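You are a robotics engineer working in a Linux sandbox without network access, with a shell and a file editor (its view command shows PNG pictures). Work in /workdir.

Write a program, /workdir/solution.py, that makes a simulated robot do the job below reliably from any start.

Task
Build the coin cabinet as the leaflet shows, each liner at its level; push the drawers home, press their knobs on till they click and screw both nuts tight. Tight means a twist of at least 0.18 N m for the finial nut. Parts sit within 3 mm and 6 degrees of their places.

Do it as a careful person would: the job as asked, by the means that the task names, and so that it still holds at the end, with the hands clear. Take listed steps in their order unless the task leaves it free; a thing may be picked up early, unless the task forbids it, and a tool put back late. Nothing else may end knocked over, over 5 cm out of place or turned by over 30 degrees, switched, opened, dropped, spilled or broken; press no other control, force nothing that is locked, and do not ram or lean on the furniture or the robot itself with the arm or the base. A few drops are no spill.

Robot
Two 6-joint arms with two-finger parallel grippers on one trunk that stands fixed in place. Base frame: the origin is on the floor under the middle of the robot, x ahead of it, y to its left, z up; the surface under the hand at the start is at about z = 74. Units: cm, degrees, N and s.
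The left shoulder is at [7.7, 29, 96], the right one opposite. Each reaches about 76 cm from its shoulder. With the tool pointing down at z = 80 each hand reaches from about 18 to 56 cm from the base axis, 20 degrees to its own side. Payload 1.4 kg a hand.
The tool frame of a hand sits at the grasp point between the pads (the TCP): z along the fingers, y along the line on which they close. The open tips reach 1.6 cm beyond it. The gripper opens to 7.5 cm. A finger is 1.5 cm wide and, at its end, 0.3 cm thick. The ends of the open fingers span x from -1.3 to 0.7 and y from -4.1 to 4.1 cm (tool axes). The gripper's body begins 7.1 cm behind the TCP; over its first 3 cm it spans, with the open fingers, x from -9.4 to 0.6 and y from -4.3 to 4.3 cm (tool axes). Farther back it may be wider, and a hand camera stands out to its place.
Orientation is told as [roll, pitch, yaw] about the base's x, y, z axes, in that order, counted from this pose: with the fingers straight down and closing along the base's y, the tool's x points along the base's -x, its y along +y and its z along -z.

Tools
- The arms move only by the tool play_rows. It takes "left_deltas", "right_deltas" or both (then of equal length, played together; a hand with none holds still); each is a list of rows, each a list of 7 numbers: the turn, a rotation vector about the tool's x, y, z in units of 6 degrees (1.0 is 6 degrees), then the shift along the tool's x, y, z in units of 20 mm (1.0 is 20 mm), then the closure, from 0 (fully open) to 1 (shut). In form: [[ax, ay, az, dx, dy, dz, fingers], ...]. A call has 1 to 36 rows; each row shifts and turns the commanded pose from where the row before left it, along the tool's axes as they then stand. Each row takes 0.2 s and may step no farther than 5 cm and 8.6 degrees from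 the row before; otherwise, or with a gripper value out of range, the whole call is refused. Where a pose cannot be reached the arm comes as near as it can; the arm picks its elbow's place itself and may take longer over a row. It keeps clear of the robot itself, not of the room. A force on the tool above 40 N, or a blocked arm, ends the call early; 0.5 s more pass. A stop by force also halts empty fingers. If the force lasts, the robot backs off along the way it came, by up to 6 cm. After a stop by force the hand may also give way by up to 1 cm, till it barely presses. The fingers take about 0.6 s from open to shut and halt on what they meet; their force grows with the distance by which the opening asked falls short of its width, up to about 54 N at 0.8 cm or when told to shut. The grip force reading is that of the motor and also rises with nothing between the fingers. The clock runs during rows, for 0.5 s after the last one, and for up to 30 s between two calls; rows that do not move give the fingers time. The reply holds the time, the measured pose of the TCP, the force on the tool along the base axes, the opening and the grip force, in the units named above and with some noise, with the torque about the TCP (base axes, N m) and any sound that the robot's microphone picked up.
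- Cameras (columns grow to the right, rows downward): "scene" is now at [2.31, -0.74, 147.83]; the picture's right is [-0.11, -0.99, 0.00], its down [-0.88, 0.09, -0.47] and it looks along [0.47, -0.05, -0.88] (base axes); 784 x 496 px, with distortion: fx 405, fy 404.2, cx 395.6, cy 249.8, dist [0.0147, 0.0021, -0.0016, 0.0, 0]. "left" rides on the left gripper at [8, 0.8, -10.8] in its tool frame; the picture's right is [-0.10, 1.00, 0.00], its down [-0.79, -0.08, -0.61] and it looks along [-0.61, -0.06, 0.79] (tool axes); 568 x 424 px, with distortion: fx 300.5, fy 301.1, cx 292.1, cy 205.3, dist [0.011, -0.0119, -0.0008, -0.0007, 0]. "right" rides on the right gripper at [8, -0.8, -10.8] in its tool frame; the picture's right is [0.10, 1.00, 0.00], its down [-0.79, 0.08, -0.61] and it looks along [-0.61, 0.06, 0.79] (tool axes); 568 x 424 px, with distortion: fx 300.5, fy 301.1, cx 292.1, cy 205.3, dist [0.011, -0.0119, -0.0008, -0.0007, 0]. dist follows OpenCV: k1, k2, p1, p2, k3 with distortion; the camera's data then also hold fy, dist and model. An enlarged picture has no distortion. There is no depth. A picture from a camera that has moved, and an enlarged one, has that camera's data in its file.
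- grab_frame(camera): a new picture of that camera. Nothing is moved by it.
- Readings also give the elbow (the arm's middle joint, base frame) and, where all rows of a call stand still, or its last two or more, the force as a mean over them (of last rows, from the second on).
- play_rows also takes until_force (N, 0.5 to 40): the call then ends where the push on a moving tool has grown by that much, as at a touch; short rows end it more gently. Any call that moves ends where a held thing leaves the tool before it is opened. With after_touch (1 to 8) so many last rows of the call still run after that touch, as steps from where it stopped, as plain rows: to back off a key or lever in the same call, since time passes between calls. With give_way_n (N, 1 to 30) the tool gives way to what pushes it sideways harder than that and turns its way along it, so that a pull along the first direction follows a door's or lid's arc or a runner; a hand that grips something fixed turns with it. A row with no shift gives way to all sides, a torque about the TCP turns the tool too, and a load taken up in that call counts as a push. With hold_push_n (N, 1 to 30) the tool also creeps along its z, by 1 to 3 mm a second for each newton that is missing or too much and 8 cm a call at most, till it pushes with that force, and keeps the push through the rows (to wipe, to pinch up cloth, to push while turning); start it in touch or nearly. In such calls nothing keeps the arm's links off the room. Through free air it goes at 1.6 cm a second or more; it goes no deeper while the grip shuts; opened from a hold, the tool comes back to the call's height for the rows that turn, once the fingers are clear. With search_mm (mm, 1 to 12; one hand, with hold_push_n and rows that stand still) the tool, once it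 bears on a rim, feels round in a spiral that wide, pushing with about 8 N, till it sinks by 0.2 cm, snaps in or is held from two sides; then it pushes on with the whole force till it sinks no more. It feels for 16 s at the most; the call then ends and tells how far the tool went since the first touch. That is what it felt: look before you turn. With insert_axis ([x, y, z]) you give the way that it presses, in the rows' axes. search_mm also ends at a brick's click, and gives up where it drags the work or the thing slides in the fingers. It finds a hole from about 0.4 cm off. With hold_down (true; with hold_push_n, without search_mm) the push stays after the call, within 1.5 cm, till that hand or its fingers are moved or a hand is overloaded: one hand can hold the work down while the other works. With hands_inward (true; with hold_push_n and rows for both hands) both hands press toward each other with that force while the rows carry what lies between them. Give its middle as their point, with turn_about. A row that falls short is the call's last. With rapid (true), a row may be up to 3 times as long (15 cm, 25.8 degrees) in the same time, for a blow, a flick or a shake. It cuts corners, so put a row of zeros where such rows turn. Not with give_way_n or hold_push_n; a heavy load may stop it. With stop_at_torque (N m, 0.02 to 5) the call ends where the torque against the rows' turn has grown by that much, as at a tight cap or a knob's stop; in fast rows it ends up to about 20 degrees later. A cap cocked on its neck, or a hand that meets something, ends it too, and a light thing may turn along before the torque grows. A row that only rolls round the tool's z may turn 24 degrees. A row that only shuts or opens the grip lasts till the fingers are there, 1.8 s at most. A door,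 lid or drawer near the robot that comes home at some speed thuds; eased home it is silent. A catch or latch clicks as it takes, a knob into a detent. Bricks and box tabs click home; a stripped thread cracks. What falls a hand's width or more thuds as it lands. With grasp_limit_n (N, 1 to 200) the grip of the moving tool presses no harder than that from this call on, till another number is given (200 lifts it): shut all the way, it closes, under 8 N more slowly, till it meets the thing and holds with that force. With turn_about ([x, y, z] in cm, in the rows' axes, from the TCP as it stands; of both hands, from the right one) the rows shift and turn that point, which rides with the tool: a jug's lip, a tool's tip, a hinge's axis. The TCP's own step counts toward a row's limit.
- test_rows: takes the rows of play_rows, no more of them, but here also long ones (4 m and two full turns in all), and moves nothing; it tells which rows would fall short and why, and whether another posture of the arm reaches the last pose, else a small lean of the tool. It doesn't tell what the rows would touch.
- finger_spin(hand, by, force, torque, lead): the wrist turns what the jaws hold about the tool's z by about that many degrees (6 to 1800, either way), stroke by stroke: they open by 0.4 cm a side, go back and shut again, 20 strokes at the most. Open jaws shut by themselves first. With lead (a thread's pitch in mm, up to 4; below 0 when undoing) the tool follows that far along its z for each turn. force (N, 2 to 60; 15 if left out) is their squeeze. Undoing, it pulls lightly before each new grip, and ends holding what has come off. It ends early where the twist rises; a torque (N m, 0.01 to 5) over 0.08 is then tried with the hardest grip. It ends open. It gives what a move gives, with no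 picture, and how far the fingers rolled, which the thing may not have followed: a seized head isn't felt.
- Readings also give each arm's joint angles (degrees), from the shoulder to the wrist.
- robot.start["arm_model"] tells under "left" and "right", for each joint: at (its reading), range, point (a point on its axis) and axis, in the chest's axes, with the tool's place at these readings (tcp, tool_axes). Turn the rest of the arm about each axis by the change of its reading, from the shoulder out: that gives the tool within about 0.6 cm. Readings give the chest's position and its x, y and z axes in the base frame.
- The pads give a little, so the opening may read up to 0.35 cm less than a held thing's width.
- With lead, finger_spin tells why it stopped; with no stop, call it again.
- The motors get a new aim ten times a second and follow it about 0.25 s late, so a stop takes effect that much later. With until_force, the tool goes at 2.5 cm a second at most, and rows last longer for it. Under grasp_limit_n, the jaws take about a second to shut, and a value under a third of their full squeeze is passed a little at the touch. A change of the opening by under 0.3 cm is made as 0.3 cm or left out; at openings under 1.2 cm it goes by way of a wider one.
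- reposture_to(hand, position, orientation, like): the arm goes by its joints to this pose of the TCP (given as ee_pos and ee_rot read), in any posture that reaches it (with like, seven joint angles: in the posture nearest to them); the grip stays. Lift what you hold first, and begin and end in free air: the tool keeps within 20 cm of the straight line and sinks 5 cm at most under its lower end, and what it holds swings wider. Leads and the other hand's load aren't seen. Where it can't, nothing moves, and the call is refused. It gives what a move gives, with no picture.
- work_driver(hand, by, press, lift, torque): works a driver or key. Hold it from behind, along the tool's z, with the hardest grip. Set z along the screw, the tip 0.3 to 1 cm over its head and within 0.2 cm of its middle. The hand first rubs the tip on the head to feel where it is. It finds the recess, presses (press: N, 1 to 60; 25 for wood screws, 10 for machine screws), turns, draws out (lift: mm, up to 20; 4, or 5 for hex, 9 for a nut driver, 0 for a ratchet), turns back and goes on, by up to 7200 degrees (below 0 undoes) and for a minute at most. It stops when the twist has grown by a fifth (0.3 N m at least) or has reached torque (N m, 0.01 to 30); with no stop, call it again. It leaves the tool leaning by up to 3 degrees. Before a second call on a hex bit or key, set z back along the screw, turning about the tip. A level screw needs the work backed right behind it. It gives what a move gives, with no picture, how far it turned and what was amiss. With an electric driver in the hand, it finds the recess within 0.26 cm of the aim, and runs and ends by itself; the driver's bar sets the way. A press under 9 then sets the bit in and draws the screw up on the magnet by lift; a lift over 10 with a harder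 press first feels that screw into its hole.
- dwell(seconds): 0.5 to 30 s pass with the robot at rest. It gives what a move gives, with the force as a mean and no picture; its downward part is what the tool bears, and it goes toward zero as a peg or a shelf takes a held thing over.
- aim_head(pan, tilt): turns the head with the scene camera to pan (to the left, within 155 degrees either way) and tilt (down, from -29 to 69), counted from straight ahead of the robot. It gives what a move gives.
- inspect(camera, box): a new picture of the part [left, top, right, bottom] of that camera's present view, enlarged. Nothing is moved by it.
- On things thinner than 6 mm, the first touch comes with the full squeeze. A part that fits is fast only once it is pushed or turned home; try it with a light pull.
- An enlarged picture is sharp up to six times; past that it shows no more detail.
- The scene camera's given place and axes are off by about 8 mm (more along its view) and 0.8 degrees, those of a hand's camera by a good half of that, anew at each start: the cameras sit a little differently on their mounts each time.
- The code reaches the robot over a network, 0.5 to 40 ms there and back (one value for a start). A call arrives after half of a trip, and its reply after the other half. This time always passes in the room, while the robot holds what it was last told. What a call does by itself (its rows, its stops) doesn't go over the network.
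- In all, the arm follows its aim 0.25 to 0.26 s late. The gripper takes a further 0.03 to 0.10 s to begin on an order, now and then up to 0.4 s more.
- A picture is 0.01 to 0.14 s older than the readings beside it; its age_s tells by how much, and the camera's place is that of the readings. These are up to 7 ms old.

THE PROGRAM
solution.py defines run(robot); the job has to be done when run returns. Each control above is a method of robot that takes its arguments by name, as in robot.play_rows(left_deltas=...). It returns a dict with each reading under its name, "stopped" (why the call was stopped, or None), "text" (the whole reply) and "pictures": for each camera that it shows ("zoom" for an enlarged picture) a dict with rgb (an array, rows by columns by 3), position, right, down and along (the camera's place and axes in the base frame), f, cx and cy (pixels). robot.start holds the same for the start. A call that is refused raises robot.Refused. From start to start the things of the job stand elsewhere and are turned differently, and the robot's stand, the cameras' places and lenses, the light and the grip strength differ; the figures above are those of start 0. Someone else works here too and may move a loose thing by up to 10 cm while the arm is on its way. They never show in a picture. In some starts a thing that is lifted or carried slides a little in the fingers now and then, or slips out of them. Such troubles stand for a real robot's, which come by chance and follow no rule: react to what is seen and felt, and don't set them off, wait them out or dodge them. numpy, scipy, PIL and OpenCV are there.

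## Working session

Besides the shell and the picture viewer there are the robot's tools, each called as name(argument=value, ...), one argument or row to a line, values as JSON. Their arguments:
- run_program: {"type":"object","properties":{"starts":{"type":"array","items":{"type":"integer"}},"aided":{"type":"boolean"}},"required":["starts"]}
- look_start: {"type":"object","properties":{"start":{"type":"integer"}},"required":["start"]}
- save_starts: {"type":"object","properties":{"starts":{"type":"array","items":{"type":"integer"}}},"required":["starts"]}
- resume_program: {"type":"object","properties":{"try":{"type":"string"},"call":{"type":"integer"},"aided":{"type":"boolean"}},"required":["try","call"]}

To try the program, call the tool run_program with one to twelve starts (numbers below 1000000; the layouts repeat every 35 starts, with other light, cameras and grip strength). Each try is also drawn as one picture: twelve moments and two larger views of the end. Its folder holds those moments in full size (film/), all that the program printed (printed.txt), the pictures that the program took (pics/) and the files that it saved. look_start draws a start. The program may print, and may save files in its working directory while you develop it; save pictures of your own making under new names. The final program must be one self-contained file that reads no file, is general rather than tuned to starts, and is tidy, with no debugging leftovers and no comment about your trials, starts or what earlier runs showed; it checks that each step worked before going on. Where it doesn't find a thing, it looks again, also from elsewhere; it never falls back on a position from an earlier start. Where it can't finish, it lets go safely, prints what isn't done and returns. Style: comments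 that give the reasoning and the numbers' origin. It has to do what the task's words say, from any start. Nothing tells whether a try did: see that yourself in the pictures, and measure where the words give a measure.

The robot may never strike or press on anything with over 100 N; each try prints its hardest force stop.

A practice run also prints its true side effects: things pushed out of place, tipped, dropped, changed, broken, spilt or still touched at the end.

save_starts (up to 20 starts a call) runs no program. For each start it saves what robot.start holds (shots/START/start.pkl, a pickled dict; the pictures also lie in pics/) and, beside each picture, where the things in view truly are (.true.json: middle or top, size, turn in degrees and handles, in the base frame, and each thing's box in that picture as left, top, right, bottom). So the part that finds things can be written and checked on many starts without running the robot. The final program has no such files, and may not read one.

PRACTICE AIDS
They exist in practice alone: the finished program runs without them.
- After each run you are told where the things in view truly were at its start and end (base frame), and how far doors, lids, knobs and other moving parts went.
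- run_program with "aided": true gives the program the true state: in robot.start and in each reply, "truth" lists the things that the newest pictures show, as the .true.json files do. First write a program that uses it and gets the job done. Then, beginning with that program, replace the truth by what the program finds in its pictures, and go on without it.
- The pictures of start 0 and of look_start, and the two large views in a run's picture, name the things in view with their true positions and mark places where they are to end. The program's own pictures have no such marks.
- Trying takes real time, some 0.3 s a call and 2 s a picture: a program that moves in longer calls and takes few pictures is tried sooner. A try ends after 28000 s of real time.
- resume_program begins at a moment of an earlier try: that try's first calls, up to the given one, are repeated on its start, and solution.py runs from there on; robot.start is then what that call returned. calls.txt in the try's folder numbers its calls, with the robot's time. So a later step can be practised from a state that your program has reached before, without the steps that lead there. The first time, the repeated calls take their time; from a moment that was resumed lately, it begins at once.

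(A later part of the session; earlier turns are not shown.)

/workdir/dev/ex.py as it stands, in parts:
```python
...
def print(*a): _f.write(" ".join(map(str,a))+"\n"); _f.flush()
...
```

```bash
cd /workdir && cat src/c_vision.py dev/geo.py dev/g2.py dev/lib.py dev/ex.py; cat solution.py | tail -60
```

```text
# ---------------------------------------------------------------------------
# Seeing: the known shapes are laid over the pictures and pulled onto the edges in them.
# ---------------------------------------------------------------------------
class Body:
    """A part, a hand or a camera: a pose in its parent's frame and how well that is known."""

    def __init__(self, name, shape=None, T=None, cov=None, parent=None):
        self.name, self.shape, self.parent = name, shape, parent
        self.T = np.eye(4) if T is None else T
        self.cov = spread(1, 3) if cov is None else cov

    @property
    def world(self):
        return self.T if self.parent is None else self.parent.world @ self.T

    def attach(self, parent):
        world = self.world
        self.parent = parent
        self.T = world if parent is None else inv(parent.world) @ world

    def lineage(self):
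        return [self] + ([] if self.parent is None else self.parent.lineage())


def camera_pose(picture):
    axes = np.column_stack([picture['right'], picture['down'], picture['along']])
    return pose(picture['position'], Rotation.from_matrix(axes).as_matrix())


class View:
    """One picture with its lens. The camera is a Body, so that a fit can correct it."""

    def __init__(self, picture, camera):
        self.camera = camera
        self.rgb = np.ascontiguousarray(picture['rgb'])
        self.size = np.array(self.rgb.shape[1::-1])
        self.f = np.array([picture['f'], picture.get('fy', picture['f'])], float)
        self.centre = np.array([picture['cx'], picture['cy']], float) + PIXEL_CENTRE
        self.dist = np.array(picture.get('dist', np.zeros(5)), float)
        # A soft logarithm makes an edge in shadow count like one in the light.
        self.tone = np.log(cv2.GaussianBlur(self.rgb.astype(np.float32), (0, 0), 0.7) + 25.0)
        self.usable = np.zeros(self.rgb.shape[:2], np.uint8)
        self.usable[3:-5, 3:-3] = 1

    def project(self, points):
        """Pixels and depths of points in the base frame."""
        c = at(inv(self.camera.world), points)
        depth = c[..., 2]
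        x, y = (np.clip(c[..., i] / np.maximum(depth, 0.1), -2, 2) for i in (0, 1))
        k1, k2, p1, p2, k3 = self.dist
        r2 = np.minimum(x * x + y * y, 2.5)
        radial = 1 + r2 * (k1 + r2 * (k2 + r2 * k3))
        xd = x * radial + 2 * p1 * x * y + p2 * (r2 + 2 * x * x)
        yd = y * radial + p1 * (r2 + 2 * y * y) + 2 * p2 * x * y
        return np.stack([xd, yd], -1) * self.f + self.centre, depth

    def rays(self, pixels):
        K = np.array([[self.f[0], 0, self.centre[0]], [0, self.f[1], self.centre[1]], [0, 0, 1]])
        xy = cv2.undistortPoints(np.asarray(pixels, float).reshape(-1, 1, 2), K, self.dist)[:, 0]
        return unit(np.c_[xy, np.ones(len(xy))]) @ self.camera.world[:3, :3].T

    def on_level(self, pixels, z):
        """Where the rays through these pixels meet the level z."""
        d, eye = self.rays(pixels), self.camera.world[:3, 3]
        return eye + d * ((z - eye[2]) / d[:, 2:])

    def shows(self, pixels):
        px = np.rint(pixels).astype(int)
        ok = np.all((px >= 0) & (px < self.size), axis=-1)
        px = np.clip(px, 0, self.size - 1)
        return ok & (self.usable[px[..., 1], px[..., 0]] > 0)

    def sample(self, image, pixels):
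        grid = np.asarray(pixels, np.float32)
        shape = grid.shape[:-1]
        grid = grid.reshape(shape[0], -1, 2)
        out = cv2.remap(image, grid[..., 0], grid[..., 1], cv2.INTER_LINEAR, borderMode=cv2.BORDER_REPLICATE)
        return out.reshape(shape + image.shape[2:])


def hidden(points, eye, bodies):
    """Which points are cut off from the eye by a solid of one of the bodies."""
    out = np.zeros(len(points), bool)
    start = points + 0.04 * unit(eye - points)
    for body in bodies:
        back = inv(body.world)
        p = at(back, start)
        d = at(back, eye) - p
        d[np.abs(d) < 1e-9] = 1e-9
        lo, hi = body.shape.bounds
        a, b = (lo - p) / d, (hi - p) / d
        near = np.flatnonzero(~out & (np.maximum(np.minimum(a, b).max(1), 0) < np.minimum(np.maximum(a, b).min(1), 1)))
        if len(near):
            p, d = p[near, None], d[near, None]
            a, b = (body.shape.lo + 0.005 - p) / d, (body.shape.hi - 0.005 - p) / d
            out[near] = (np.maximum(np.minimum(a, b).max(2), 0) < np.minimum(np.maximum(a, b).min(2), 1)).any(1)
    return out


class Trace:
    """The visible outline of one body in one view, with the picture's edges across it."""

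    def __init__(self, view, body, blockers, reach):
        self.view, self.body, self.reach = view, body, reach
        T, eye = body.world, view.camera.world[:3, 3]
        local, along = body.shape.outline(at(inv(T), eye))
        points = at(T, local)
        px, depth = view.project(points)
        step = view.project(at(T, local + 0.02 * along))[0] - px
        length = np.linalg.norm(step, axis=1)
        per_cm = view.f[0] / np.maximum(depth, 1)
        # Edges seen end on tell nothing, and samples nearer than 3 pixels tell the same.
        keep = (depth > 2) & view.shows(px) & (length > 0.005 * per_cm)
        share = np.minimum(length / 0.02 * SAMPLE_STEP / 3.0, 1)
        keep &= np.diff(np.floor(np.cumsum(share)), prepend=0) > 0
        self.index = np.flatnonzero(keep)
        self.index = self.index[~hidden(points[self.index], eye, blockers)]
        self.local, self.pixels = local[self.index], px[self.index]
        self.count = len(self.index)
        if self.count:
            tangent = unit(step[self.index])
            self.normal = tangent[:, ::-1] * (1, -1)
            self.read_edges(tangent)

    def read_edges(self, tangent):
        view = self.view
        across = np.arange(-self.reach - 3, self.reach + 4)
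        line = self.pixels[:, None] + across[:, None] * self.normal[:, None]
        strip = line[:, :, None] + np.arange(-2, 3)[:, None] * tangent[:, None, None]
        tone = view.sample(view.tone, strip).mean(2)
        slope = (tone[:, 2:] - tone[:, :-2]) / 2
        grey = slope.mean(2, keepdims=True)
        # A change of hue counts more than one of brightness, which grain and shadows also make.
        power = np.sqrt(grey[..., 0] ** 2 + 2 * ((slope - grey) ** 2).sum(2))
        left, mid, right = power[:, 1:-3], power[:, 2:-2], power[:, 3:-1]
        crisp = mid - 0.7 * np.minimum(power[:, :-4], power[:, 4:])
        peak = (mid > left) & (mid >= right) & view.shows(line[:, 3:-3])
        self.strength = np.where(peak, np.clip((crisp - 0.006) / 0.03, 0, 1), 0)
        self.offset = across[3:-3] + 0.5 * (left - right) / np.minimum(left - 2 * mid + right, -1e-9) * peak

    def moved(self):
        """How far each sample now lies across its edge from where the picture was read."""
        return ((self.view.project(at(self.body.world, self.local))[0] - self.pixels) * self.normal).sum(1)

    def slopes(self, free):
        """Derivatives of moved() by the twists of the free bodies."""
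        view = self.view
        points = at(self.body.world, self.local)
        cam = view.camera.world
        c = at(inv(cam), points)
        n = self.normal * view.f
        g = (np.c_[n, -(n * c[:, :2]).sum(1) / c[:, 2]] / c[:, 2:]) @ cam[:3, :3].T
        J = np.zeros((self.count, 6 * len(free)))
        carried, carrying = self.body.lineage(), view.camera.lineage()
        for i, body in enumerate(free):
            sign = (body in carried) - (body in carrying)
            if sign:
                axes = np.eye(3) if body.parent is None else body.parent.world[:3, :3]
                J[:, 6 * i:6 * i + 6] = sign * np.c_[g @ axes, np.cross(points - body.world[:3, 3], g) @ axes]
        return J

    def match(self, width):
        """Per sample, the way to the likeliest edge within about width pixels, and its weight."""
        way = self.offset - self.moved()[:, None]
        merit = self.strength * np.exp(-0.5 * (way / width) ** 2)
        best = merit.argmax(1)
        rows = np.arange(self.count)
        return way[rows, best], merit[rows, best]


def coarse_search(traces, free, prior, rng):
    """The twist, drawn from the prior, under which most samples fall on edges."""
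    J = np.vstack([t.slopes(free) for t in traces])
    reach = traces[0].reach
    strength = np.vstack([t.strength for t in traces]).astype(np.float32)
    pick = rng.permutation(len(J))[:500]
    J, strength = J[pick], strength[pick]
    root = np.linalg.cholesky(prior)
    # Search along the few directions of the prior that move the outline most.
    _, gain, basis = np.linalg.svd(J @ root / math.sqrt(len(J)), full_matrices=False)
    basis = basis[gain > 0.5]
    if not len(basis):
        return np.zeros(len(prior))
    gain = gain[:len(basis)]
    A = (J @ root @ basis.T).astype(np.float32)
    rows = np.arange(len(J))[:, None] * (2 * reach + 3)
    draws = rng.normal(size=(len(basis), 2500)) * 1.3
    draws[:, 0] = 0
    for width in np.geomspace(max(reach / 8, 1.2), 1.0, 5):
        ridge = np.zeros_like(strength)
        for k in range(-int(3 * width), int(3 * width) + 1):
            moved = np.roll(strength, k, 1)
            moved[:, :max(k, 0)] = moved[:, moved.shape[1] + min(k, 0):] = 0
            ridge = np.maximum(ridge, moved * math.exp(-0.5 * (k / width) ** 2))
        ridge = np.pad(ridge, ((0, 0), (1, 1))).ravel()
        cols = np.clip(np.rint(A @ draws.astype(np.float32)).astype(int) + reach + 1, 0, 2 * reach + 2)
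        score = ridge[rows + cols].mean(0) - 0.002 * (draws ** 2).sum(0)
        elite = draws[:, np.argsort(-score)[:40]]
        draws = np.repeat(elite, 25, 1)
        draws += rng.normal(size=draws.shape) * np.minimum(0.7 * width / gain, 0.6)[:, None]
        draws[:, ::25] = elite
    return root @ basis.T @ elite[:, 0]


def fit(views, seen, free, blockers, search=True):
    """Correct the poses of the free bodies so that the seen ones lie on the views' edges.

    Returns for each seen body the share of its visible outline that found an edge and the
    number of samples that did. Each free body gets its new covariance as .found_cov.
    """
    rng = np.random.default_rng(0)
    start = [b.T.copy() for b in free]
    prior = block_diag(*[b.cov + 1e-12 * np.eye(6) for b in free])
    info = np.linalg.inv(prior)

    def trace(reach):
        traces = [Trace(v, b, blockers, reach) for v in views for b in seen]
        return [t for t in traces if t.count >= 3]

    def apply(twist):
        for i, body in enumerate(free):
            body.T = nudged(body.T, twist[6 * i:6 * i + 6])

    traces = trace(4)
    if traces and search:
        J = np.vstack([t.slopes(free) for t in traces])
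        doubt = np.percentile(np.sqrt(((J @ prior) * J).sum(1)), 85)
        if doubt > 0.8:
            traces = trace(int(np.clip(3 * doubt + 2, 5, 70)))
            apply(coarse_search(traces, free, prior, rng))
    H = info
    for widths in ((2.5, 2.0, 1.5), (1.5, 1.0, 1.0, 0.8, 0.8)):
        traces = trace(6)
        for width in widths:
            off = np.concatenate([gap(b.T, T) for b, T in zip(free, start)])
            H, pull = info.copy(), -info @ off
            for t in traces:
                way, weight = t.match(width)
                J = t.slopes(free)
                # Neighbouring samples share their errors: a trace counts as 40 samples at most.
                weight = weight * min(1, 40 / t.count) / EDGE_NOISE ** 2
                H += J.T @ (J * weight[:, None])
                pull += J.T @ (way * weight)
            apply(np.linalg.solve(H, pull))
    cov = np.linalg.inv(H)
    for i, body in enumerate(free):
        body.found_cov = cov[6 * i:6 * i + 6, 6 * i:6 * i + 6]
    return support(traces, seen)


def support(traces, seen):
    hits = {body: [0.0, 0] for body in seen}
    for t in traces:
        way, weight = t.match(1.0)
        hits[t.body][0] += ((np.abs(way) < 1.2) & (weight > 0.15)).sum()
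        hits[t.body][1] += t.count
    return {body: (good / max(total, 1), int(good)) for body, (good, total) in hits.items()}
G=dict(px=6.55,py=8.5,pz=1.2,gx=5.6,gi=5.7,go=7.3,gd=0.25,ry=6.5,rr=0.25,rz=15.9,plw=2.2,pl0=0.3,pl1=0.9,plx=0.08,
 sx=5.5,st=0.7,sz=12,sr=0.5,shole=0.4,r1=3.35,r2=6.15,r3=8.95,rt=0.3,rx0=-5.45,a0=4.0,a1=4.38,b0=5.0,b1=5.4,sm=0.55,
 bw=5.75,bt=0.25,bz=11.5,
 fw=5.75,ft=0.8,fz=2.3,f0=0.0,dw=5.65,dl=9.6,dz=2.1,wt=0.5,bk=0.45,fl=0.3,hz=1.15,hr=0.4,
 lx=4.05,ly=5.1,lz=0.4,tx=0.22,ty=1.35,tz=1.8,wx=2.22,wy=3.28,w0=0.9,w1=0.95,w2=1.06,w3=1.21,
 ox=6.05,oy=8.0,oz=1.2,k0=-2.7,k1=1.1,ky=3.0,kz=2.4,s0=4.38,s1=5.1,sy=4.58,ohy=6.5,ohr=0.42,
 nx=0.3,ny=4.5,nz=4.0,n0=1.6,n1=3.5,nw=3.7,
 tlx=17.5,tly=15.5,trx=17.5,tr_y=16,tm=0.4,tz0=0.8)
def shapes(G):
    globals().update(G)
    S={}
    s=S['plinth']=Shape(); s.block(both(px),both(py),(0,pz))
    for k in (-1,1):
        s.frame(both(gx),(k*gi,k*go),pz); s.rod((0,k*ry,pz+.3),(0,k*ry,rz-0.5),rr); s.solid(both(.2),(k*ry-.2,k*ry+.2),(pz,rz))
    s.frame(-px-plx,both(plw),(pl0,pl1))
    for name,k in (('left side',-1),('right side',1)):
        s=S[name]=Shape(); s.block(both(sx),both(st),(0,sz)); s.ring((0,0,sz),shole)
        for z in (r1,r2,r3): s.block((rx0,a0),(k*st,k*(st+sr)),(z-rt,z))
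        for a,b in ((a0,a1),(b0,b1)): s.block((a,b),(k*st,k*(st+sr)),(sm,sz-sm))
    s=S['back']=Shape(); s.block(both(bt),both(bw),(0,bz))
    s=S['drawer']=Shape(); s.block((0,ft),both(fw),(f0,fz)); s.ring((0,0,hz),hr,0)
    s.frame((ft,dl),both(dw),(0,dz)); s.frame((ft,dl-bk),both(dw-wt),(fl,dz))
    s.solid((ft,dl),both(dw),(0,fl)); s.solid((dl-bk,dl),both(dw),(0,dz))
    for k in (-1,1): s.solid((ft,dl),(k*dw,k*(dw-wt)),(0,dz))
    for n,w in zip(('green','red','blue','orange'),(w0,w1,w2,w3)):
        s=S[n]=Shape(); s.block(both(lx),both(ly),(0,lz)); s.block(both(tx),both(ty),(lz,tz))
        for x in both(wx):
            for y in (-wy,0,wy): s.ring((x,y,lz),w)
    s=S['top']=Shape(); s.block(both(ox),both(oy),(0,oz)); s.block((k0,k1),both(ky),(oz,kz)); s.frame((s0,s1),both(sy),oz)
    for y in both(ohy): s.ring((0,y,oz),ohr)
    s=S['board']=Shape(); s.block(both(nx),both(ny),(0,nz)); s.frame(-nx,both(nw),(n0,n1))
    for n,a,b in (('trayL',tlx,tly),('trayR',trx,tr_y)):
        s=S[n]=Shape(); s.block(both(a),both(b),(0,tz0)); s.frame(both(a-tm),both(b-tm),tz0)
    return S
exec(open('/workdir/dev/lib.py').read()); exec(open('/workdir/dev/geo.py').read())
G.update(tlx=17,tly=15.5,trx=17,tr_y=15.6)
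st_,L=pickle.load(open('/workdir/runs/006_start0/log.pkl','rb'))
S=shapes(G); fl_=lambda s=0.1,a=0.6: spread((s,s,0.002),(0.01,0.01,a))
B=[Body('plinth',S['plinth'],flat_pose(51.15,-2.7,74,-2),fl_()),
 Body('left side',S['left side'],flat_pose(53.15,35.8,74.8,-91),fl_()),Body('right side',S['right side'],flat_pose(52.85,17.8,74.8,89),fl_()),
 Body('back',S['back'],flat_pose(58.2,26.8,74.8,-1),fl_()),
 *[Body('drawer',S['drawer'],flat_pose(x-4.8,y+0.08,74.8,-1),fl_()) for x,y in ((31.9,34.6),(31.7,19.6),(44.3,34.5),(44.1,19.5))],
 Body('green',S['green'],flat_pose(42.1,-19.7,74.8,0),fl_(.04,.2)),Body('blue',S['blue'],flat_pose(42.1,-32.7,74.8,0),fl_(.04,.2)),Body('orange',S['orange'],flat_pose(31.3,-32.7,74.8,0),fl_(.04,.2)),Body('red',S['red'],flat_pose(28.6,-13.6,74.8,-26),fl_()),
 Body('top',S['top'],flat_pose(54.3,-22.3,75.6,0),fl_(.04,.2)),Body('board',S['board'],flat_pose(58.7,-39,74.8,0),fl_()),
 Body('trayL',S['trayL'],flat_pose(42.8,26.9,74,-1),fl_(.5)),Body('trayR',S['trayR'],flat_pose(43.2,-30,74,0),fl_(.5))]
cam=Body('scene',T=camera_pose(L[0]['pic']),cov=spread(0.8,0.8))
views=[View(L[i]['pic'],cam) for i in range(13)]
t=time.time()
print(fit(views[:1],B,[cam],B)); print(gap(cam.T,camera_pose(L[0]['pic'])),time.time()-t)
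cam.cov=spread(0.3,0.2)
r=fit(views[1:],B,[cam],B); print(gap(cam.T,camera_pose(L[0]['pic'])),time.time()-t)
for b in B: print(b.name,fit(views[1:],[b],[b],B)[b],b.T[:3,3],round(yaw_of(b.T),2))
tile([draw(views[i],B) for i in (1,4,6,2,8,11)],2,'a')
H=[]
for h in ('left','right'):
    E=[e for e in L if e['cam']==h]
    m=np.percentile([e['pic']['rgb'].max(2) for e in E],80,axis=0)<85
    m=cv2.dilate(cv2.morphologyEx(m.astype(np.uint8),cv2.MORPH_CLOSE,np.ones((15,15))),np.ones((9,9)))
    for e in E:
        c=Body(h,T=camera_pose(e['pic']),cov=spread(0.7,2.0)); v=View(e['pic'],c); v.usable[m>0]=0; v.e=e
        r=fit([v],B,[c],B); c.cov=spread(0.3,0.7); r=fit([v],B,[c],B)
        good=sum(n for _,n in r.values()); tot=sum(n/max(s,1e-3) for s,n in r.values())
        d=gap(c.T,camera_pose(e['pic'])); print(h,e['read'][h+'_joint angles'],d[:3],np.degrees(d[3:]),good,round(good/max(tot,1),2))
        H.append(v)
pickle.dump((B,views,H),open('v/state.pkl','wb'))
import itertools, math, pickle, sys, time
import cv2, numpy as np
from scipy.linalg import block_diag
from scipy.spatial.transform import Rotation
np.set_printoptions(precision=2,suppress=True,linewidth=170)
for f in ('a_math','b_parts','c_vision'): exec(open(f'/workdir/src/{f}.py').read())
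def draw(view,bodies,blockers=None,sc=1):
    im=cv2.resize(view.rgb[...,::-1].copy(),None,fx=sc,fy=sc,interpolation=cv2.INTER_CUBIC)
    for b in bodies:
        t=Trace(view,b,blockers if blockers is not None else bodies,4)
        if not t.count: continue
        way,w=t.match(1.0)
        for p,a,c in zip(t.pixels,way,w):
            cv2.circle(im,tuple(int(v) for v in np.rint(((p+0.5)*sc-0.5)*16)),16,(0,255,0) if abs(a)<1.2 and c>0.15 else (255,0,255),-1,cv2.LINE_AA,4)
    return im
def tile(ims,cols,name):
    h=max(i.shape[0] for i in ims); w=max(i.shape[1] for i in ims)
    T=[np.pad(i,((0,h-i.shape[0]),(0,w-i.shape[1]),(0,0))) for i in ims]
    while len(T)%cols: T.append(T[0]*0)
    cv2.imwrite(f'/workdir/v/{name}.png',np.vstack([np.hstack(T[i:i+cols]) for i in range(0,len(T),cols)]))
import numpy as np, cv2, pickle, os, time
_f=open("dbg.txt","w")
def print(*a): _f.write(" ".join(map(str,a))+"\n"); _f.flush()
from scipy.spatial.transform import Rotation as Ro
np.set_printoptions(precision=2,suppress=True,linewidth=160)
R0=np.diag([-1.,1,-1])
def Rof(rpy): return Ro.from_euler('xyz',rpy,degrees=True).as_matrix()@R0
def rpy(R): return Ro.from_matrix(R@R0).as_euler('xyz',degrees=True)
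class X:
    def __init__(s,robot):
        s.r=robot; s.last=robot.start; s.cmd={h:s.pose(h) for h in('left','right')}; s.g={'left':0,'right':0}; s.log=[]
    def pose(s,h): return np.array(s.last[h+'_ee_pos']),Rof(s.last[h+'_ee_rot'])
    def go(s,h,p,R,g=None,step=3.,ang=7.,hold=0,**k):
        if g is not None: s.g[h]=g
        if np.shape(R)==(3,): R=Rof(R)
        p=np.array(p,float); p0,Ra=s.cmd[h]
        rv=Ro.from_matrix(Ra.T@R).as_rotvec()
        n=int(max(1,np.ceil(np.linalg.norm(p-p0)/step),np.ceil(np.degrees(np.linalg.norm(rv))/ang)))
        rows=[]
        for i in range(n):
            Ri=Ra@Ro.from_rotvec(rv*i/n).as_matrix()
            rows.append([*(np.degrees(rv)/n/6),*(Ri.T@(p-p0)/n/2),s.g[h]])
        rows+=[[0]*6+[s.g[h]]]*hold
        t=time.time()
        for i in range(0,len(rows),36):
            s.last=s.r.play_rows(**{h+'_deltas':[[float(v) for v in r] for r in rows[i:i+36]]},**k)
        s.cmd[h]=(p,R); q,Q=s.pose(h)
        extra={k:v for k,v in s.last.items() if k not in s.r.start and k not in('truth',) and 'joints allow' not in k}
        if extra: print('   EXTRA',extra)
        if np.linalg.norm(q-p)>1 or np.degrees(Ro.from_matrix(Q@R.T).magnitude())>3: s.cmd[h]=(q,Q)
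        print(h,'cmd',p,rpy(R),'err',q-p,np.degrees(Ro.from_matrix(Q@R.T).as_rotvec()),'F',s.last[h+'_wrist_force'],'open',s.last[h+'_opening'],s.last['stopped'],'rows',len(rows),'t',s.last['t'],'real %.1f'%(time.time()-t))
    def pic(s,cam,box=None,tag=''):
        t=time.time()
        r=s.r.grab_frame(camera=cam) if box is None else s.r.inspect(camera=cam,box=[int(b) for b in box])
        p=r['pictures'][cam if box is None else 'zoom']
        s.log.append(dict(cam=cam,tag=tag,pic=p,read={k:v for k,v in s.last.items() if k!='pictures'},truth=r.get('truth')))
        print('pic',len(s.log)-1,cam,tag,p['rgb'].shape,'real %.1f'%(time.time()-t))
        return p
    def save(s): pickle.dump((s.r.start,s.log),open('log.pkl','wb'))
def pr(p,X):
    d=np.array(X)-p['position']; z=d@p['along']
    return np.array([p['cx']+p['f']*(d@p['right'])/z,p['cy']+p['f']*(d@p['down'])/z])
import numpy as np, cv2, pickle, os, time
_f=open("dbg.txt","w")
def print(*a): _f.write(" ".join(map(str,a))+"\n"); _f.flush()
from scipy.spatial.transform import Rotation as Ro
np.set_printoptions(precision=2,suppress=True,linewidth=160)
R0=np.diag([-1.,1,-1])
def Rof(rpy): return Ro.from_euler('xyz',rpy,degrees=True).as_matrix()@R0
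def rpy(R): return Ro.from_matrix(R@R0).as_euler('xyz',degrees=True)
class X:
    def __init__(s,robot):
        s.r=robot; s.last=robot.start; s.cmd={h:s.pose(h) for h in('left','right')}; s.g={'left':0,'right':0}; s.log=[]
    def pose(s,h): return np.array(s.last[h+'_ee_pos']),Rof(s.last[h+'_ee_rot'])
    def go(s,h,p,R,g=None,step=3.,ang=7.,hold=0,**k):
        if g is not None: s.g[h]=g
        if np.shape(R)==(3,): R=Rof(R)
        p=np.array(p,float); p0,Ra=s.cmd[h]
        rv=Ro.from_matrix(Ra.T@R).as_rotvec()
        n=int(max(1,np.ceil(np.linalg.norm(p-p0)/step),np.ceil(np.degrees(np.linalg.norm(rv))/ang)))
        rows=[]
        for i in range(n):
            Ri=Ra@Ro.from_rotvec(rv*i/n).as_matrix()
            rows.append([*(np.degrees(rv)/n/6),*(Ri.T@(p-p0)/n/2),s.g[h]])
        rows+=[[0]*6+[s.g[h]]]*hold
        t=time.time()
        for i in range(0,len(rows),36):
            s.last=s.r.play_rows(**{h+'_deltas':[[float(v) for v in r] for r in rows[i:i+36]]},**k)
        s.cmd[h]=(p,R); q,Q=s.pose(h)
        extra={k:v for k,v in s.last.items() if k not in s.r.start and k not in('truth',) and 'joints allow' not in k}
        if extra: print('   EXTRA',extra)
        if np.linalg.norm(q-p)>1 or np.degrees(Ro.from_matrix(Q@R.T).magnitude())>3: s.cmd[h]=(q,Q)
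        print(h,'cmd',p,rpy(R),'err',q-p,np.degrees(Ro.from_matrix(Q@R.T).as_rotvec()),'F',s.last[h+'_wrist_force'],'open',s.last[h+'_opening'],s.last['stopped'],'rows',len(rows),'t',s.last['t'],'real %.1f'%(time.time()-t))
    def pic(s,cam,box=None,tag=''):
        t=time.time()
        r=s.r.grab_frame(camera=cam) if box is None else s.r.inspect(camera=cam,box=[int(b) for b in box])
        p=r['pictures'][cam if box is None else 'zoom']
        s.log.append(dict(cam=cam,tag=tag,pic=p,read={k:v for k,v in s.last.items() if k!='pictures'},truth=r.get('truth')))
        print('pic',len(s.log)-1,cam,tag,p['rgb'].shape,'real %.1f'%(time.time()-t))
        return p
    def save(s): pickle.dump((s.r.start,s.log),open('log.pkl','wb'))
def pr(p,X):
    d=np.array(X)-p['position']; z=d@p['along']
    return np.array([p['cx']+p['f']*(d@p['right'])/z,p['cy']+p['f']*(d@p['down'])/z])
def run(robot):
    x=X(robot)
    x.go('right',[26,-36,108],[0,-25,0])
    x.go('left',[22,46,108],[0,-25,0])
    x.last=robot.aim_head(pan=0,tilt=58)
    p=x.pic('scene',tag='all')
    for cx in range(110,784-80,170):
        for cy in (150,250,350):
            x.pic('scene',[cx-98,cy-62,cx+98,cy+62],tag='tile')
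    for l in x.log: l['pic']['rgb']=cv2.imencode('.jpg',l['pic']['rgb'],[1,97])[1]
    x.save()
```

View /workdir/start0/pics/000_scene.png

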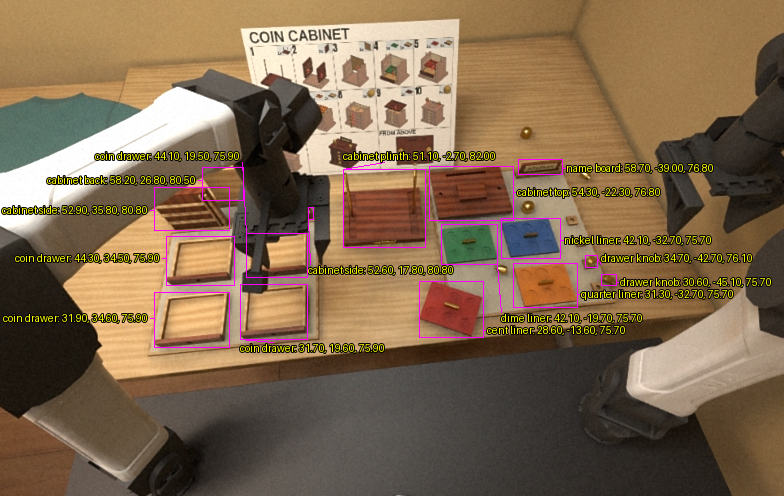

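View /workdir/v/a.png

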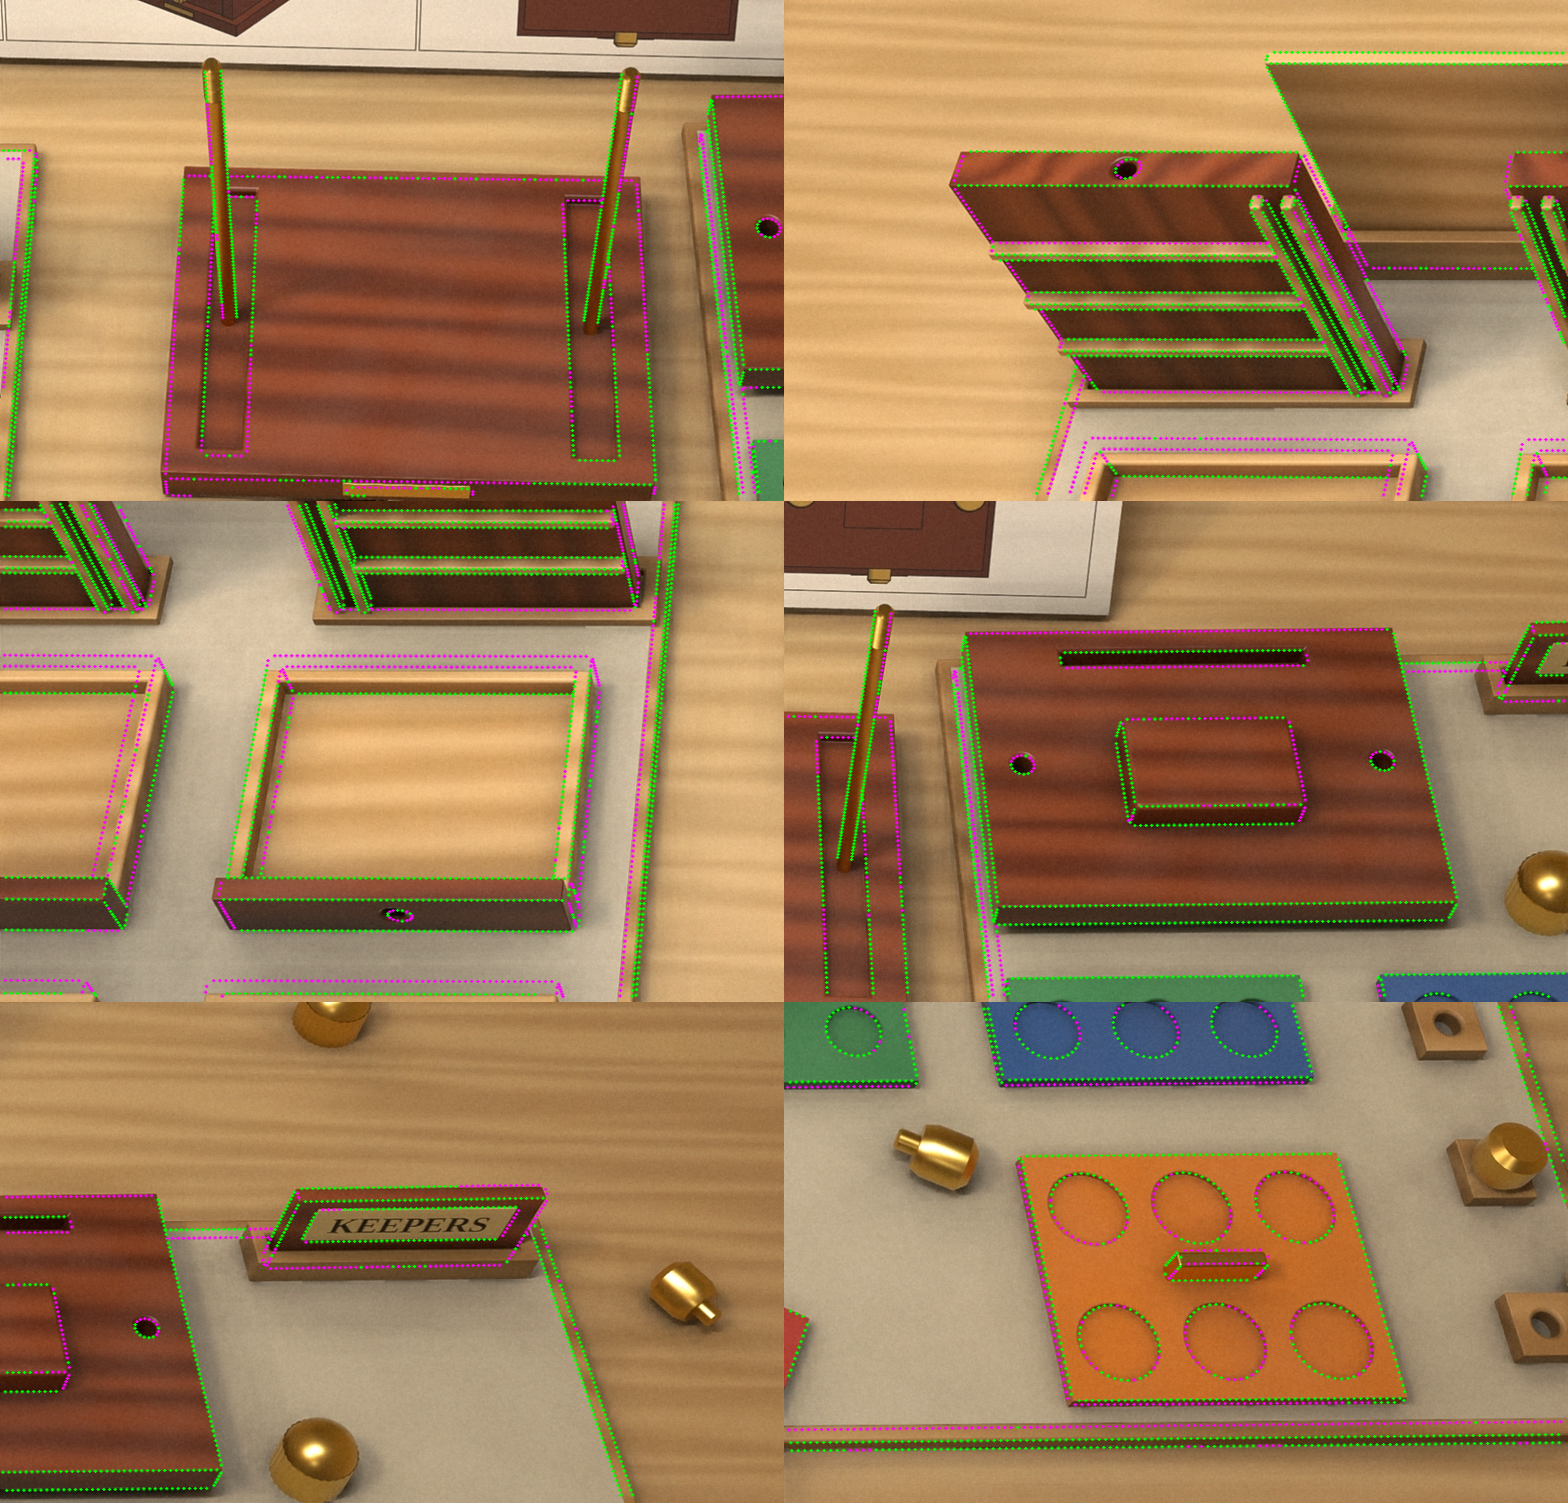

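```bash
cd /workdir && python -c "
import json
for t in json.load(open('shots/0/pics/'+sorted([f for f in __import__('os').listdir('shots/0/pics') if 'scene.true' in f])[0])): print(t)
" | cut -c1-260; python - <<'E'
import pickle
s=pickle.load(open('/workdir/shots/0/start.pkl','rb'))
print(s.keys()); print(s['arm_model'])
print({k:v for k,v in s['pictures']['left'].items() if k!='rgb'})
E
```

```text
time_s
things
dict_keys(['stopped', 'text', 't', 'left_ee_pos', 'left_ee_rot', 'left_wrist_force', 'left_torque', 'left_opening', 'left_grasp_force', 'left_joint angles', 'left_elbow', 'right_ee_pos', 'right_ee_rot', 'right_wrist_force', 'right_torque', 'right_opening', 'right_grasp_force', 'right_joint angles', 'right_elbow', 'chest position', 'chest axes', 'head pan, tilt', 'pictures', 'arm_model'])
{'left': {'at': [31.32, 16.28, 0.0, 89.83, 73.7, 89.62, 31.09], 'range': [[-148.0, 173.0], [-88.0, 118.0], [0.0, 0.0], [2.0, 175.0], [-88.0, 88.0], [2.0, 178.0], [-118.0, 118.0]], 'point': [[6.0, 30.0, -4.09], [7.71, 28.96, 0.0], [7.71, 28.96, 0.0], [14.03, 25.11, 25.34], [35.56, 12.01, 24.31], [38.96, 9.95, 16.92], [35.58, 11.97, 13.38]], 'axis': [[0.0, 0.0, -1.0], [0.5198, 0.8543, 0.0], [0.0, 0.0, 0.0], [0.5198, 0.8543, 0.0], [0.5198, 0.8543, 0.0], [0.8543, -0.5198, 0.0034], [0.0005, 0.0073, 1.0]], 'slides': [False, False, False, False, False, False, False], 'tcp': [31.17, 11.89, 0.28], 'tool_axes': [[-1.0, 0.0041, 0.0005], [0.0041, 1.0, -0.0074], [-0.0005, -0.0073, -1.0]]}, 'right': {'at': [-30.4, 5.62, 0.0, 91.76, 82.39, 90.45, -30.14], 'range': [[-148.0, 173.0], [-88.0, 118.0], [0.0, 0.0], [2.0, 175.0], [-88.0, 88.0], [2.0, 178.0], [-118.0, 118.0]], 'point': [[6.0, -30.0, -4.09], [7.73, -31.01, 0.0], [7.73, -31.01, 0.0], [9.95, -32.32, 26.27], [31.58, -45.0, 29.08], [35.01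, -47.02, 21.69], [31.6, -45.05, 18.15]], 'axis': [[0.0, 0.0, 1.0], [0.5061, 0.8625, 0.0], [0.0, 0.0, 0.0], [0.5061, 0.8625, 0.0], [0.5061, 0.8625, 0.0], [-0.8625, 0.5061, -0.0041], [-0.0004, -0.0088, -1.0]], 'slides': [False, False, False, False, False, False, False], 'tcp': [27.19, -45.15, 5.05], 'tool_axes': [[-1.0, 0.0046, 0.0003], [0.0046, 1.0, -0.0088], [-0.0004, -0.0088, -1.0]]}}
{'position': array([ 23.3 ,  12.81, 107.05]), 'right': array([ 0.1015,  0.9948, -0.0077]), 'down': array([ 0.7862, -0.0755,  0.6134]), 'along': array([ 0.6095, -0.0683, -0.7898]), 'f': 300.5, 'cx': 292.1, 'cy': 205.3, 'fy': 301.1, 'dist': array([ 0.011 , -0.0119, -0.0008, -0.0007,  0.    ]), 'model': 'radial', 'age_s': 0.043}
```

```bash
cd /workdir && python -c "
import json
for t in json.load(open('shots/0/pics/'+sorted([f for f in __import__('os').listdir('shots/0/pics') if 'scene.true' in f])[0]))['things']: print(t)
" | cut -c1-260; cat runs/006_start0/printed.txt | tail -30 | cut -c1-250
```

```text
{'name': 'cabinet plinth', 'centre': [51.1, -2.7, 82.0], 'size': [17.0, 13.2, 15.9], 'yaw': -92.0, 'tilt': 0, 'foot_top_z': [74.0, 89.9], 'box': [343, 169, 425, 247]}
{'name': 'cabinet side', 'centre': [52.9, 35.8, 80.8], 'size': [1.9, 11.0, 12.0], 'yaw': 179.0, 'tilt': 0, 'foot_top_z': [74.8, 86.8], 'box': [154, 187, 229, 230]}
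{'name': 'cabinet side', 'centre': [52.6, 17.8, 80.8], 'size': [1.9, 11.0, 12.0], 'yaw': 179.0, 'tilt': 180, 'foot_top_z': [74.8, 86.8], 'box': [308, 207, 313, 219]}
{'name': 'cabinet back', 'centre': [58.2, 26.8, 80.5], 'size': [11.5, 0.5, 11.5], 'yaw': -91.0, 'tilt': 0, 'foot_top_z': [74.8, 86.3], 'box': [202, 167, 243, 200]}
{'name': 'coin drawer', 'centre': [31.9, 34.6, 75.9], 'size': [11.5, 2.3, 9.6], 'yaw': -91.0, 'tilt': 90, 'foot_top_z': [74.8, 77.1], 'box': [154, 292, 229, 347]}
{'name': 'dime liner', 'centre': [42.1, -19.7, 75.7], 'size': [10.2, 8.1, 1.8], 'yaw': -90.0, 'tilt': 0, 'foot_top_z': [74.8, 76.6], 'box': [441, 224, 497, 264]}
{'name': 'coin drawer', 'centre': [31.7, 19.6, 75.9], 'size': [11.5, 2.3, 9.6], 'yaw': -91.0, 'tilt': 90, 'foot_top_z': [74.8, 77.1], 'box': [240, 284, 307, 339]}
{'name': 'cent liner', 'centre': [28.6, -13.6, 75.7], 'size': [10.2, 8.1, 1.8], 'yaw': -116.0, 'tilt': 0, 'foot_top_z': [74.8, 76.6], 'box': [419, 281, 483, 337]}
{'name': 'coin drawer', 'centre': [44.3, 34.5, 75.9], 'size': [11.5, 2.3, 9.6], 'yaw': -91.0, 'tilt': 90, 'foot_top_z': [74.8, 77.1], 'box': [166, 236, 234, 285]}
{'name': 'nickel liner', 'centre': [42.1, -32.7, 75.7], 'size': [10.2, 8.1, 1.8], 'yaw': -90.0, 'tilt': 0, 'foot_top_z': [74.8, 76.6], 'box': [501, 218, 560, 258]}
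{'name': 'coin drawer', 'centre': [44.1, 19.5, 75.9], 'size': [11.5, 2.3, 9.6], 'yaw': -91.0, 'tilt': 90, 'foot_top_z': [74.8, 77.1], 'box': [246, 233, 307, 277]}
{'name': 'quarter liner', 'centre': [31.3, -32.7, 75.7], 'size': [10.2, 8.1, 1.8], 'yaw': -90.0, 'tilt': 0, 'foot_top_z': [74.8, 76.6], 'box': [513, 263, 577, 307]}
{'name': 'cabinet top', 'centre': [54.3, -22.3, 76.8], 'size': [16.0, 12.2, 2.4], 'yaw': -90.0, 'tilt': 0, 'foot_top_z': [75.6, 78.0], 'box': [429, 166, 513, 220]}
{'name': 'name board', 'centre': [58.7, -39.0, 76.8], 'size': [9.0, 0.6, 4.0], 'yaw': -90.0, 'tilt': 0, 'foot_top_z': [74.8, 78.8], 'box': [518, 159, 562, 174]}
{'name': 'drawer knob', 'centre': [30.6, -45.1, 75.7], 'size': [1.8, 1.8, 2.5], 'yaw': -134.0, 'tilt': 90, 'foot_top_z': [74.8, 76.6], 'box': [601, 274, 616, 285]}
{'name': 'drawer knob', 'centre': [34.7, -42.7, 76.1], 'size': [1.8, 1.8, 2.5], 'yaw': -90.0, 'tilt': 0, 'foot_top_z': [74.8, 77.3], 'box': [585, 255, 597, 267]}
right cmd [ 45. -30.  90.] [  0.   0. -60.] err [-0.32  0.44 -0.16] [-0.31  0.74  0.  ] F [-5.3, 0.6, -0.1] open 7.5 None rows 22 t 95.3 real 1.2
pic 56 right cal (424, 568, 3) real 0.6
right cmd [ 35. -30.  90.] [  0.   0. -90.] err [-0.25  0.42 -0.36] [-0.3  0.6  0.2] F [2.8, 0.2, 0.4] open 7.5 None rows 5 t 96.8 real 0.4
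pic 57 right cal (424, 568, 3) real 0.3
right cmd [ 35. -30.  90.] [20.  0.  0.] err [-0.03  0.42 -0.1 ] [-0.5  0.3 -0.6] F [0.4, 0.8, -0.8] open 7.5 None rows 14 t 100.2 real 0.9
pic 58 right cal (424, 568, 3) real 0.4
right cmd [ 35. -30.  90.] [-20.   0.   0.] err [-0.11  0.44 -0.05] [-0.   0.5  0.1] F [-3.7, -1.4, 0.2] open 7.5 None rows 6 t 102.1 real 0.5
pic 59 right cal (424, 568, 3) real 0.5
right cmd [ 35. -30.  90.] [ 0. 15.  0.] err [-0.18  0.37  0.02] [-0.77  0.01 -0.59] F [-4.4, 0.6, -0.2] open 7.5 None rows 4 t 103.5 real 0.4
pic 60 right cal (424, 568, 3) real 0.3
right cmd [ 28. -20.  88.] [0. 0. 0.] err [-0.17  0.5  -0.07] [ 0.   0.8 -0.2] F [2.5, 0.5, 0.6] open 7.5 None rows 5 t 105.0 real 0.4
pic 61 right cal (424, 568, 3) real 0.3
right cmd [ 28. -20.  88.] [ 0.  0. 70.] err [-0.26  0.56 -0.06] [-0.35  0.77 -0.7 ] F [0.6, -0.2, 0.3] open 7.5 None rows 11 t 107.7 real 0.7
pic 62 right cal (424, 568, 3) real 0.5
right cmd [35. -5. 92.] [ 0.  0. 30.] err [ 0.13  0.28 -0.17] [-0.2   0.35 -0.1 ] F [2.7, 2.4, 2.1] open 7.5 None rows 6 t 109.6 real 0.5
pic 63 right cal (424, 568, 3) real 0.4
right cmd [42. -2. 94.] [  0. -10.   0.] err [-0.09  0.42 -0.02] [-0.1   0.5   0.18] F [-6.5, -4.3, -0.9] open 7.5 None rows 5 t 111.1 real 0.4
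pic 64 right cal (424, 568, 3) real 0.3
   EXTRA {'right hand out of reach, approached as far as the arm can': 'row 3 (row 3: joint 4 at its end (1 is at the shoulder); short by 1.0 cm and 7.0 degrees)'}
right cmd [50. -4. 95.] [ 0.  0. 60.] err [-6.41  1.8  -0.92] [  3.91  -7.21 -47.2 ] F [3.0, 2.2, 0.9] open 7.5 None rows 9 t 112.2 real 0.3
pic 65 right cal (424, 568, 3) real 1.6
right cmd [38. -2. 95.] [0. 0. 0.] err [ 0.29 -0.19 -0.34] [-0.4  0.4  0.5] F [5.4, 4.1, 1.4] open 7.5 None rows 3 t 113.4 real 0.3
pic 66 right cal (424, 568, 3) real 0.4
right cmd [38. -2. 84.] [  0. -10.   0.] err [-0.04 -0.15 -0.28] [-0.1   0.8   0.58] F [4.4, 3.7, -0.2] open 7.5 None rows 4 t 114.9 real 0.5
pic 67 right cal (424, 568, 3) real 0.3
right cmd [36.  0. 80.] [  0. -30.   0.] err [-0.05 -0.04 -0.29] [-0.   0.7  0.5] F [3.0, 2.9, -1.2] open 7.5 None rows 3 t 116.2 real 0.3
pic 68 right cal (424, 568, 3) real 0.3
   EXTRA {'right hand out of reach, approached as far as the arm can': 'row 6 (row 6: joint 4 at its end (1 is at the shoulder); short by 2.4 cm and 6.0 degrees)'}
right cmd [36. 10. 90.] [ 0.  0. 20.] err [ 0.27 -1.73 -1.69] [ 1.19 -5.19 -3.32] F [-2.7, -4.8, -0.1] open 7.5 None rows 6 t 117.9 real 0.4
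pic 69 right cal (424, 568, 3) real 0.3
```

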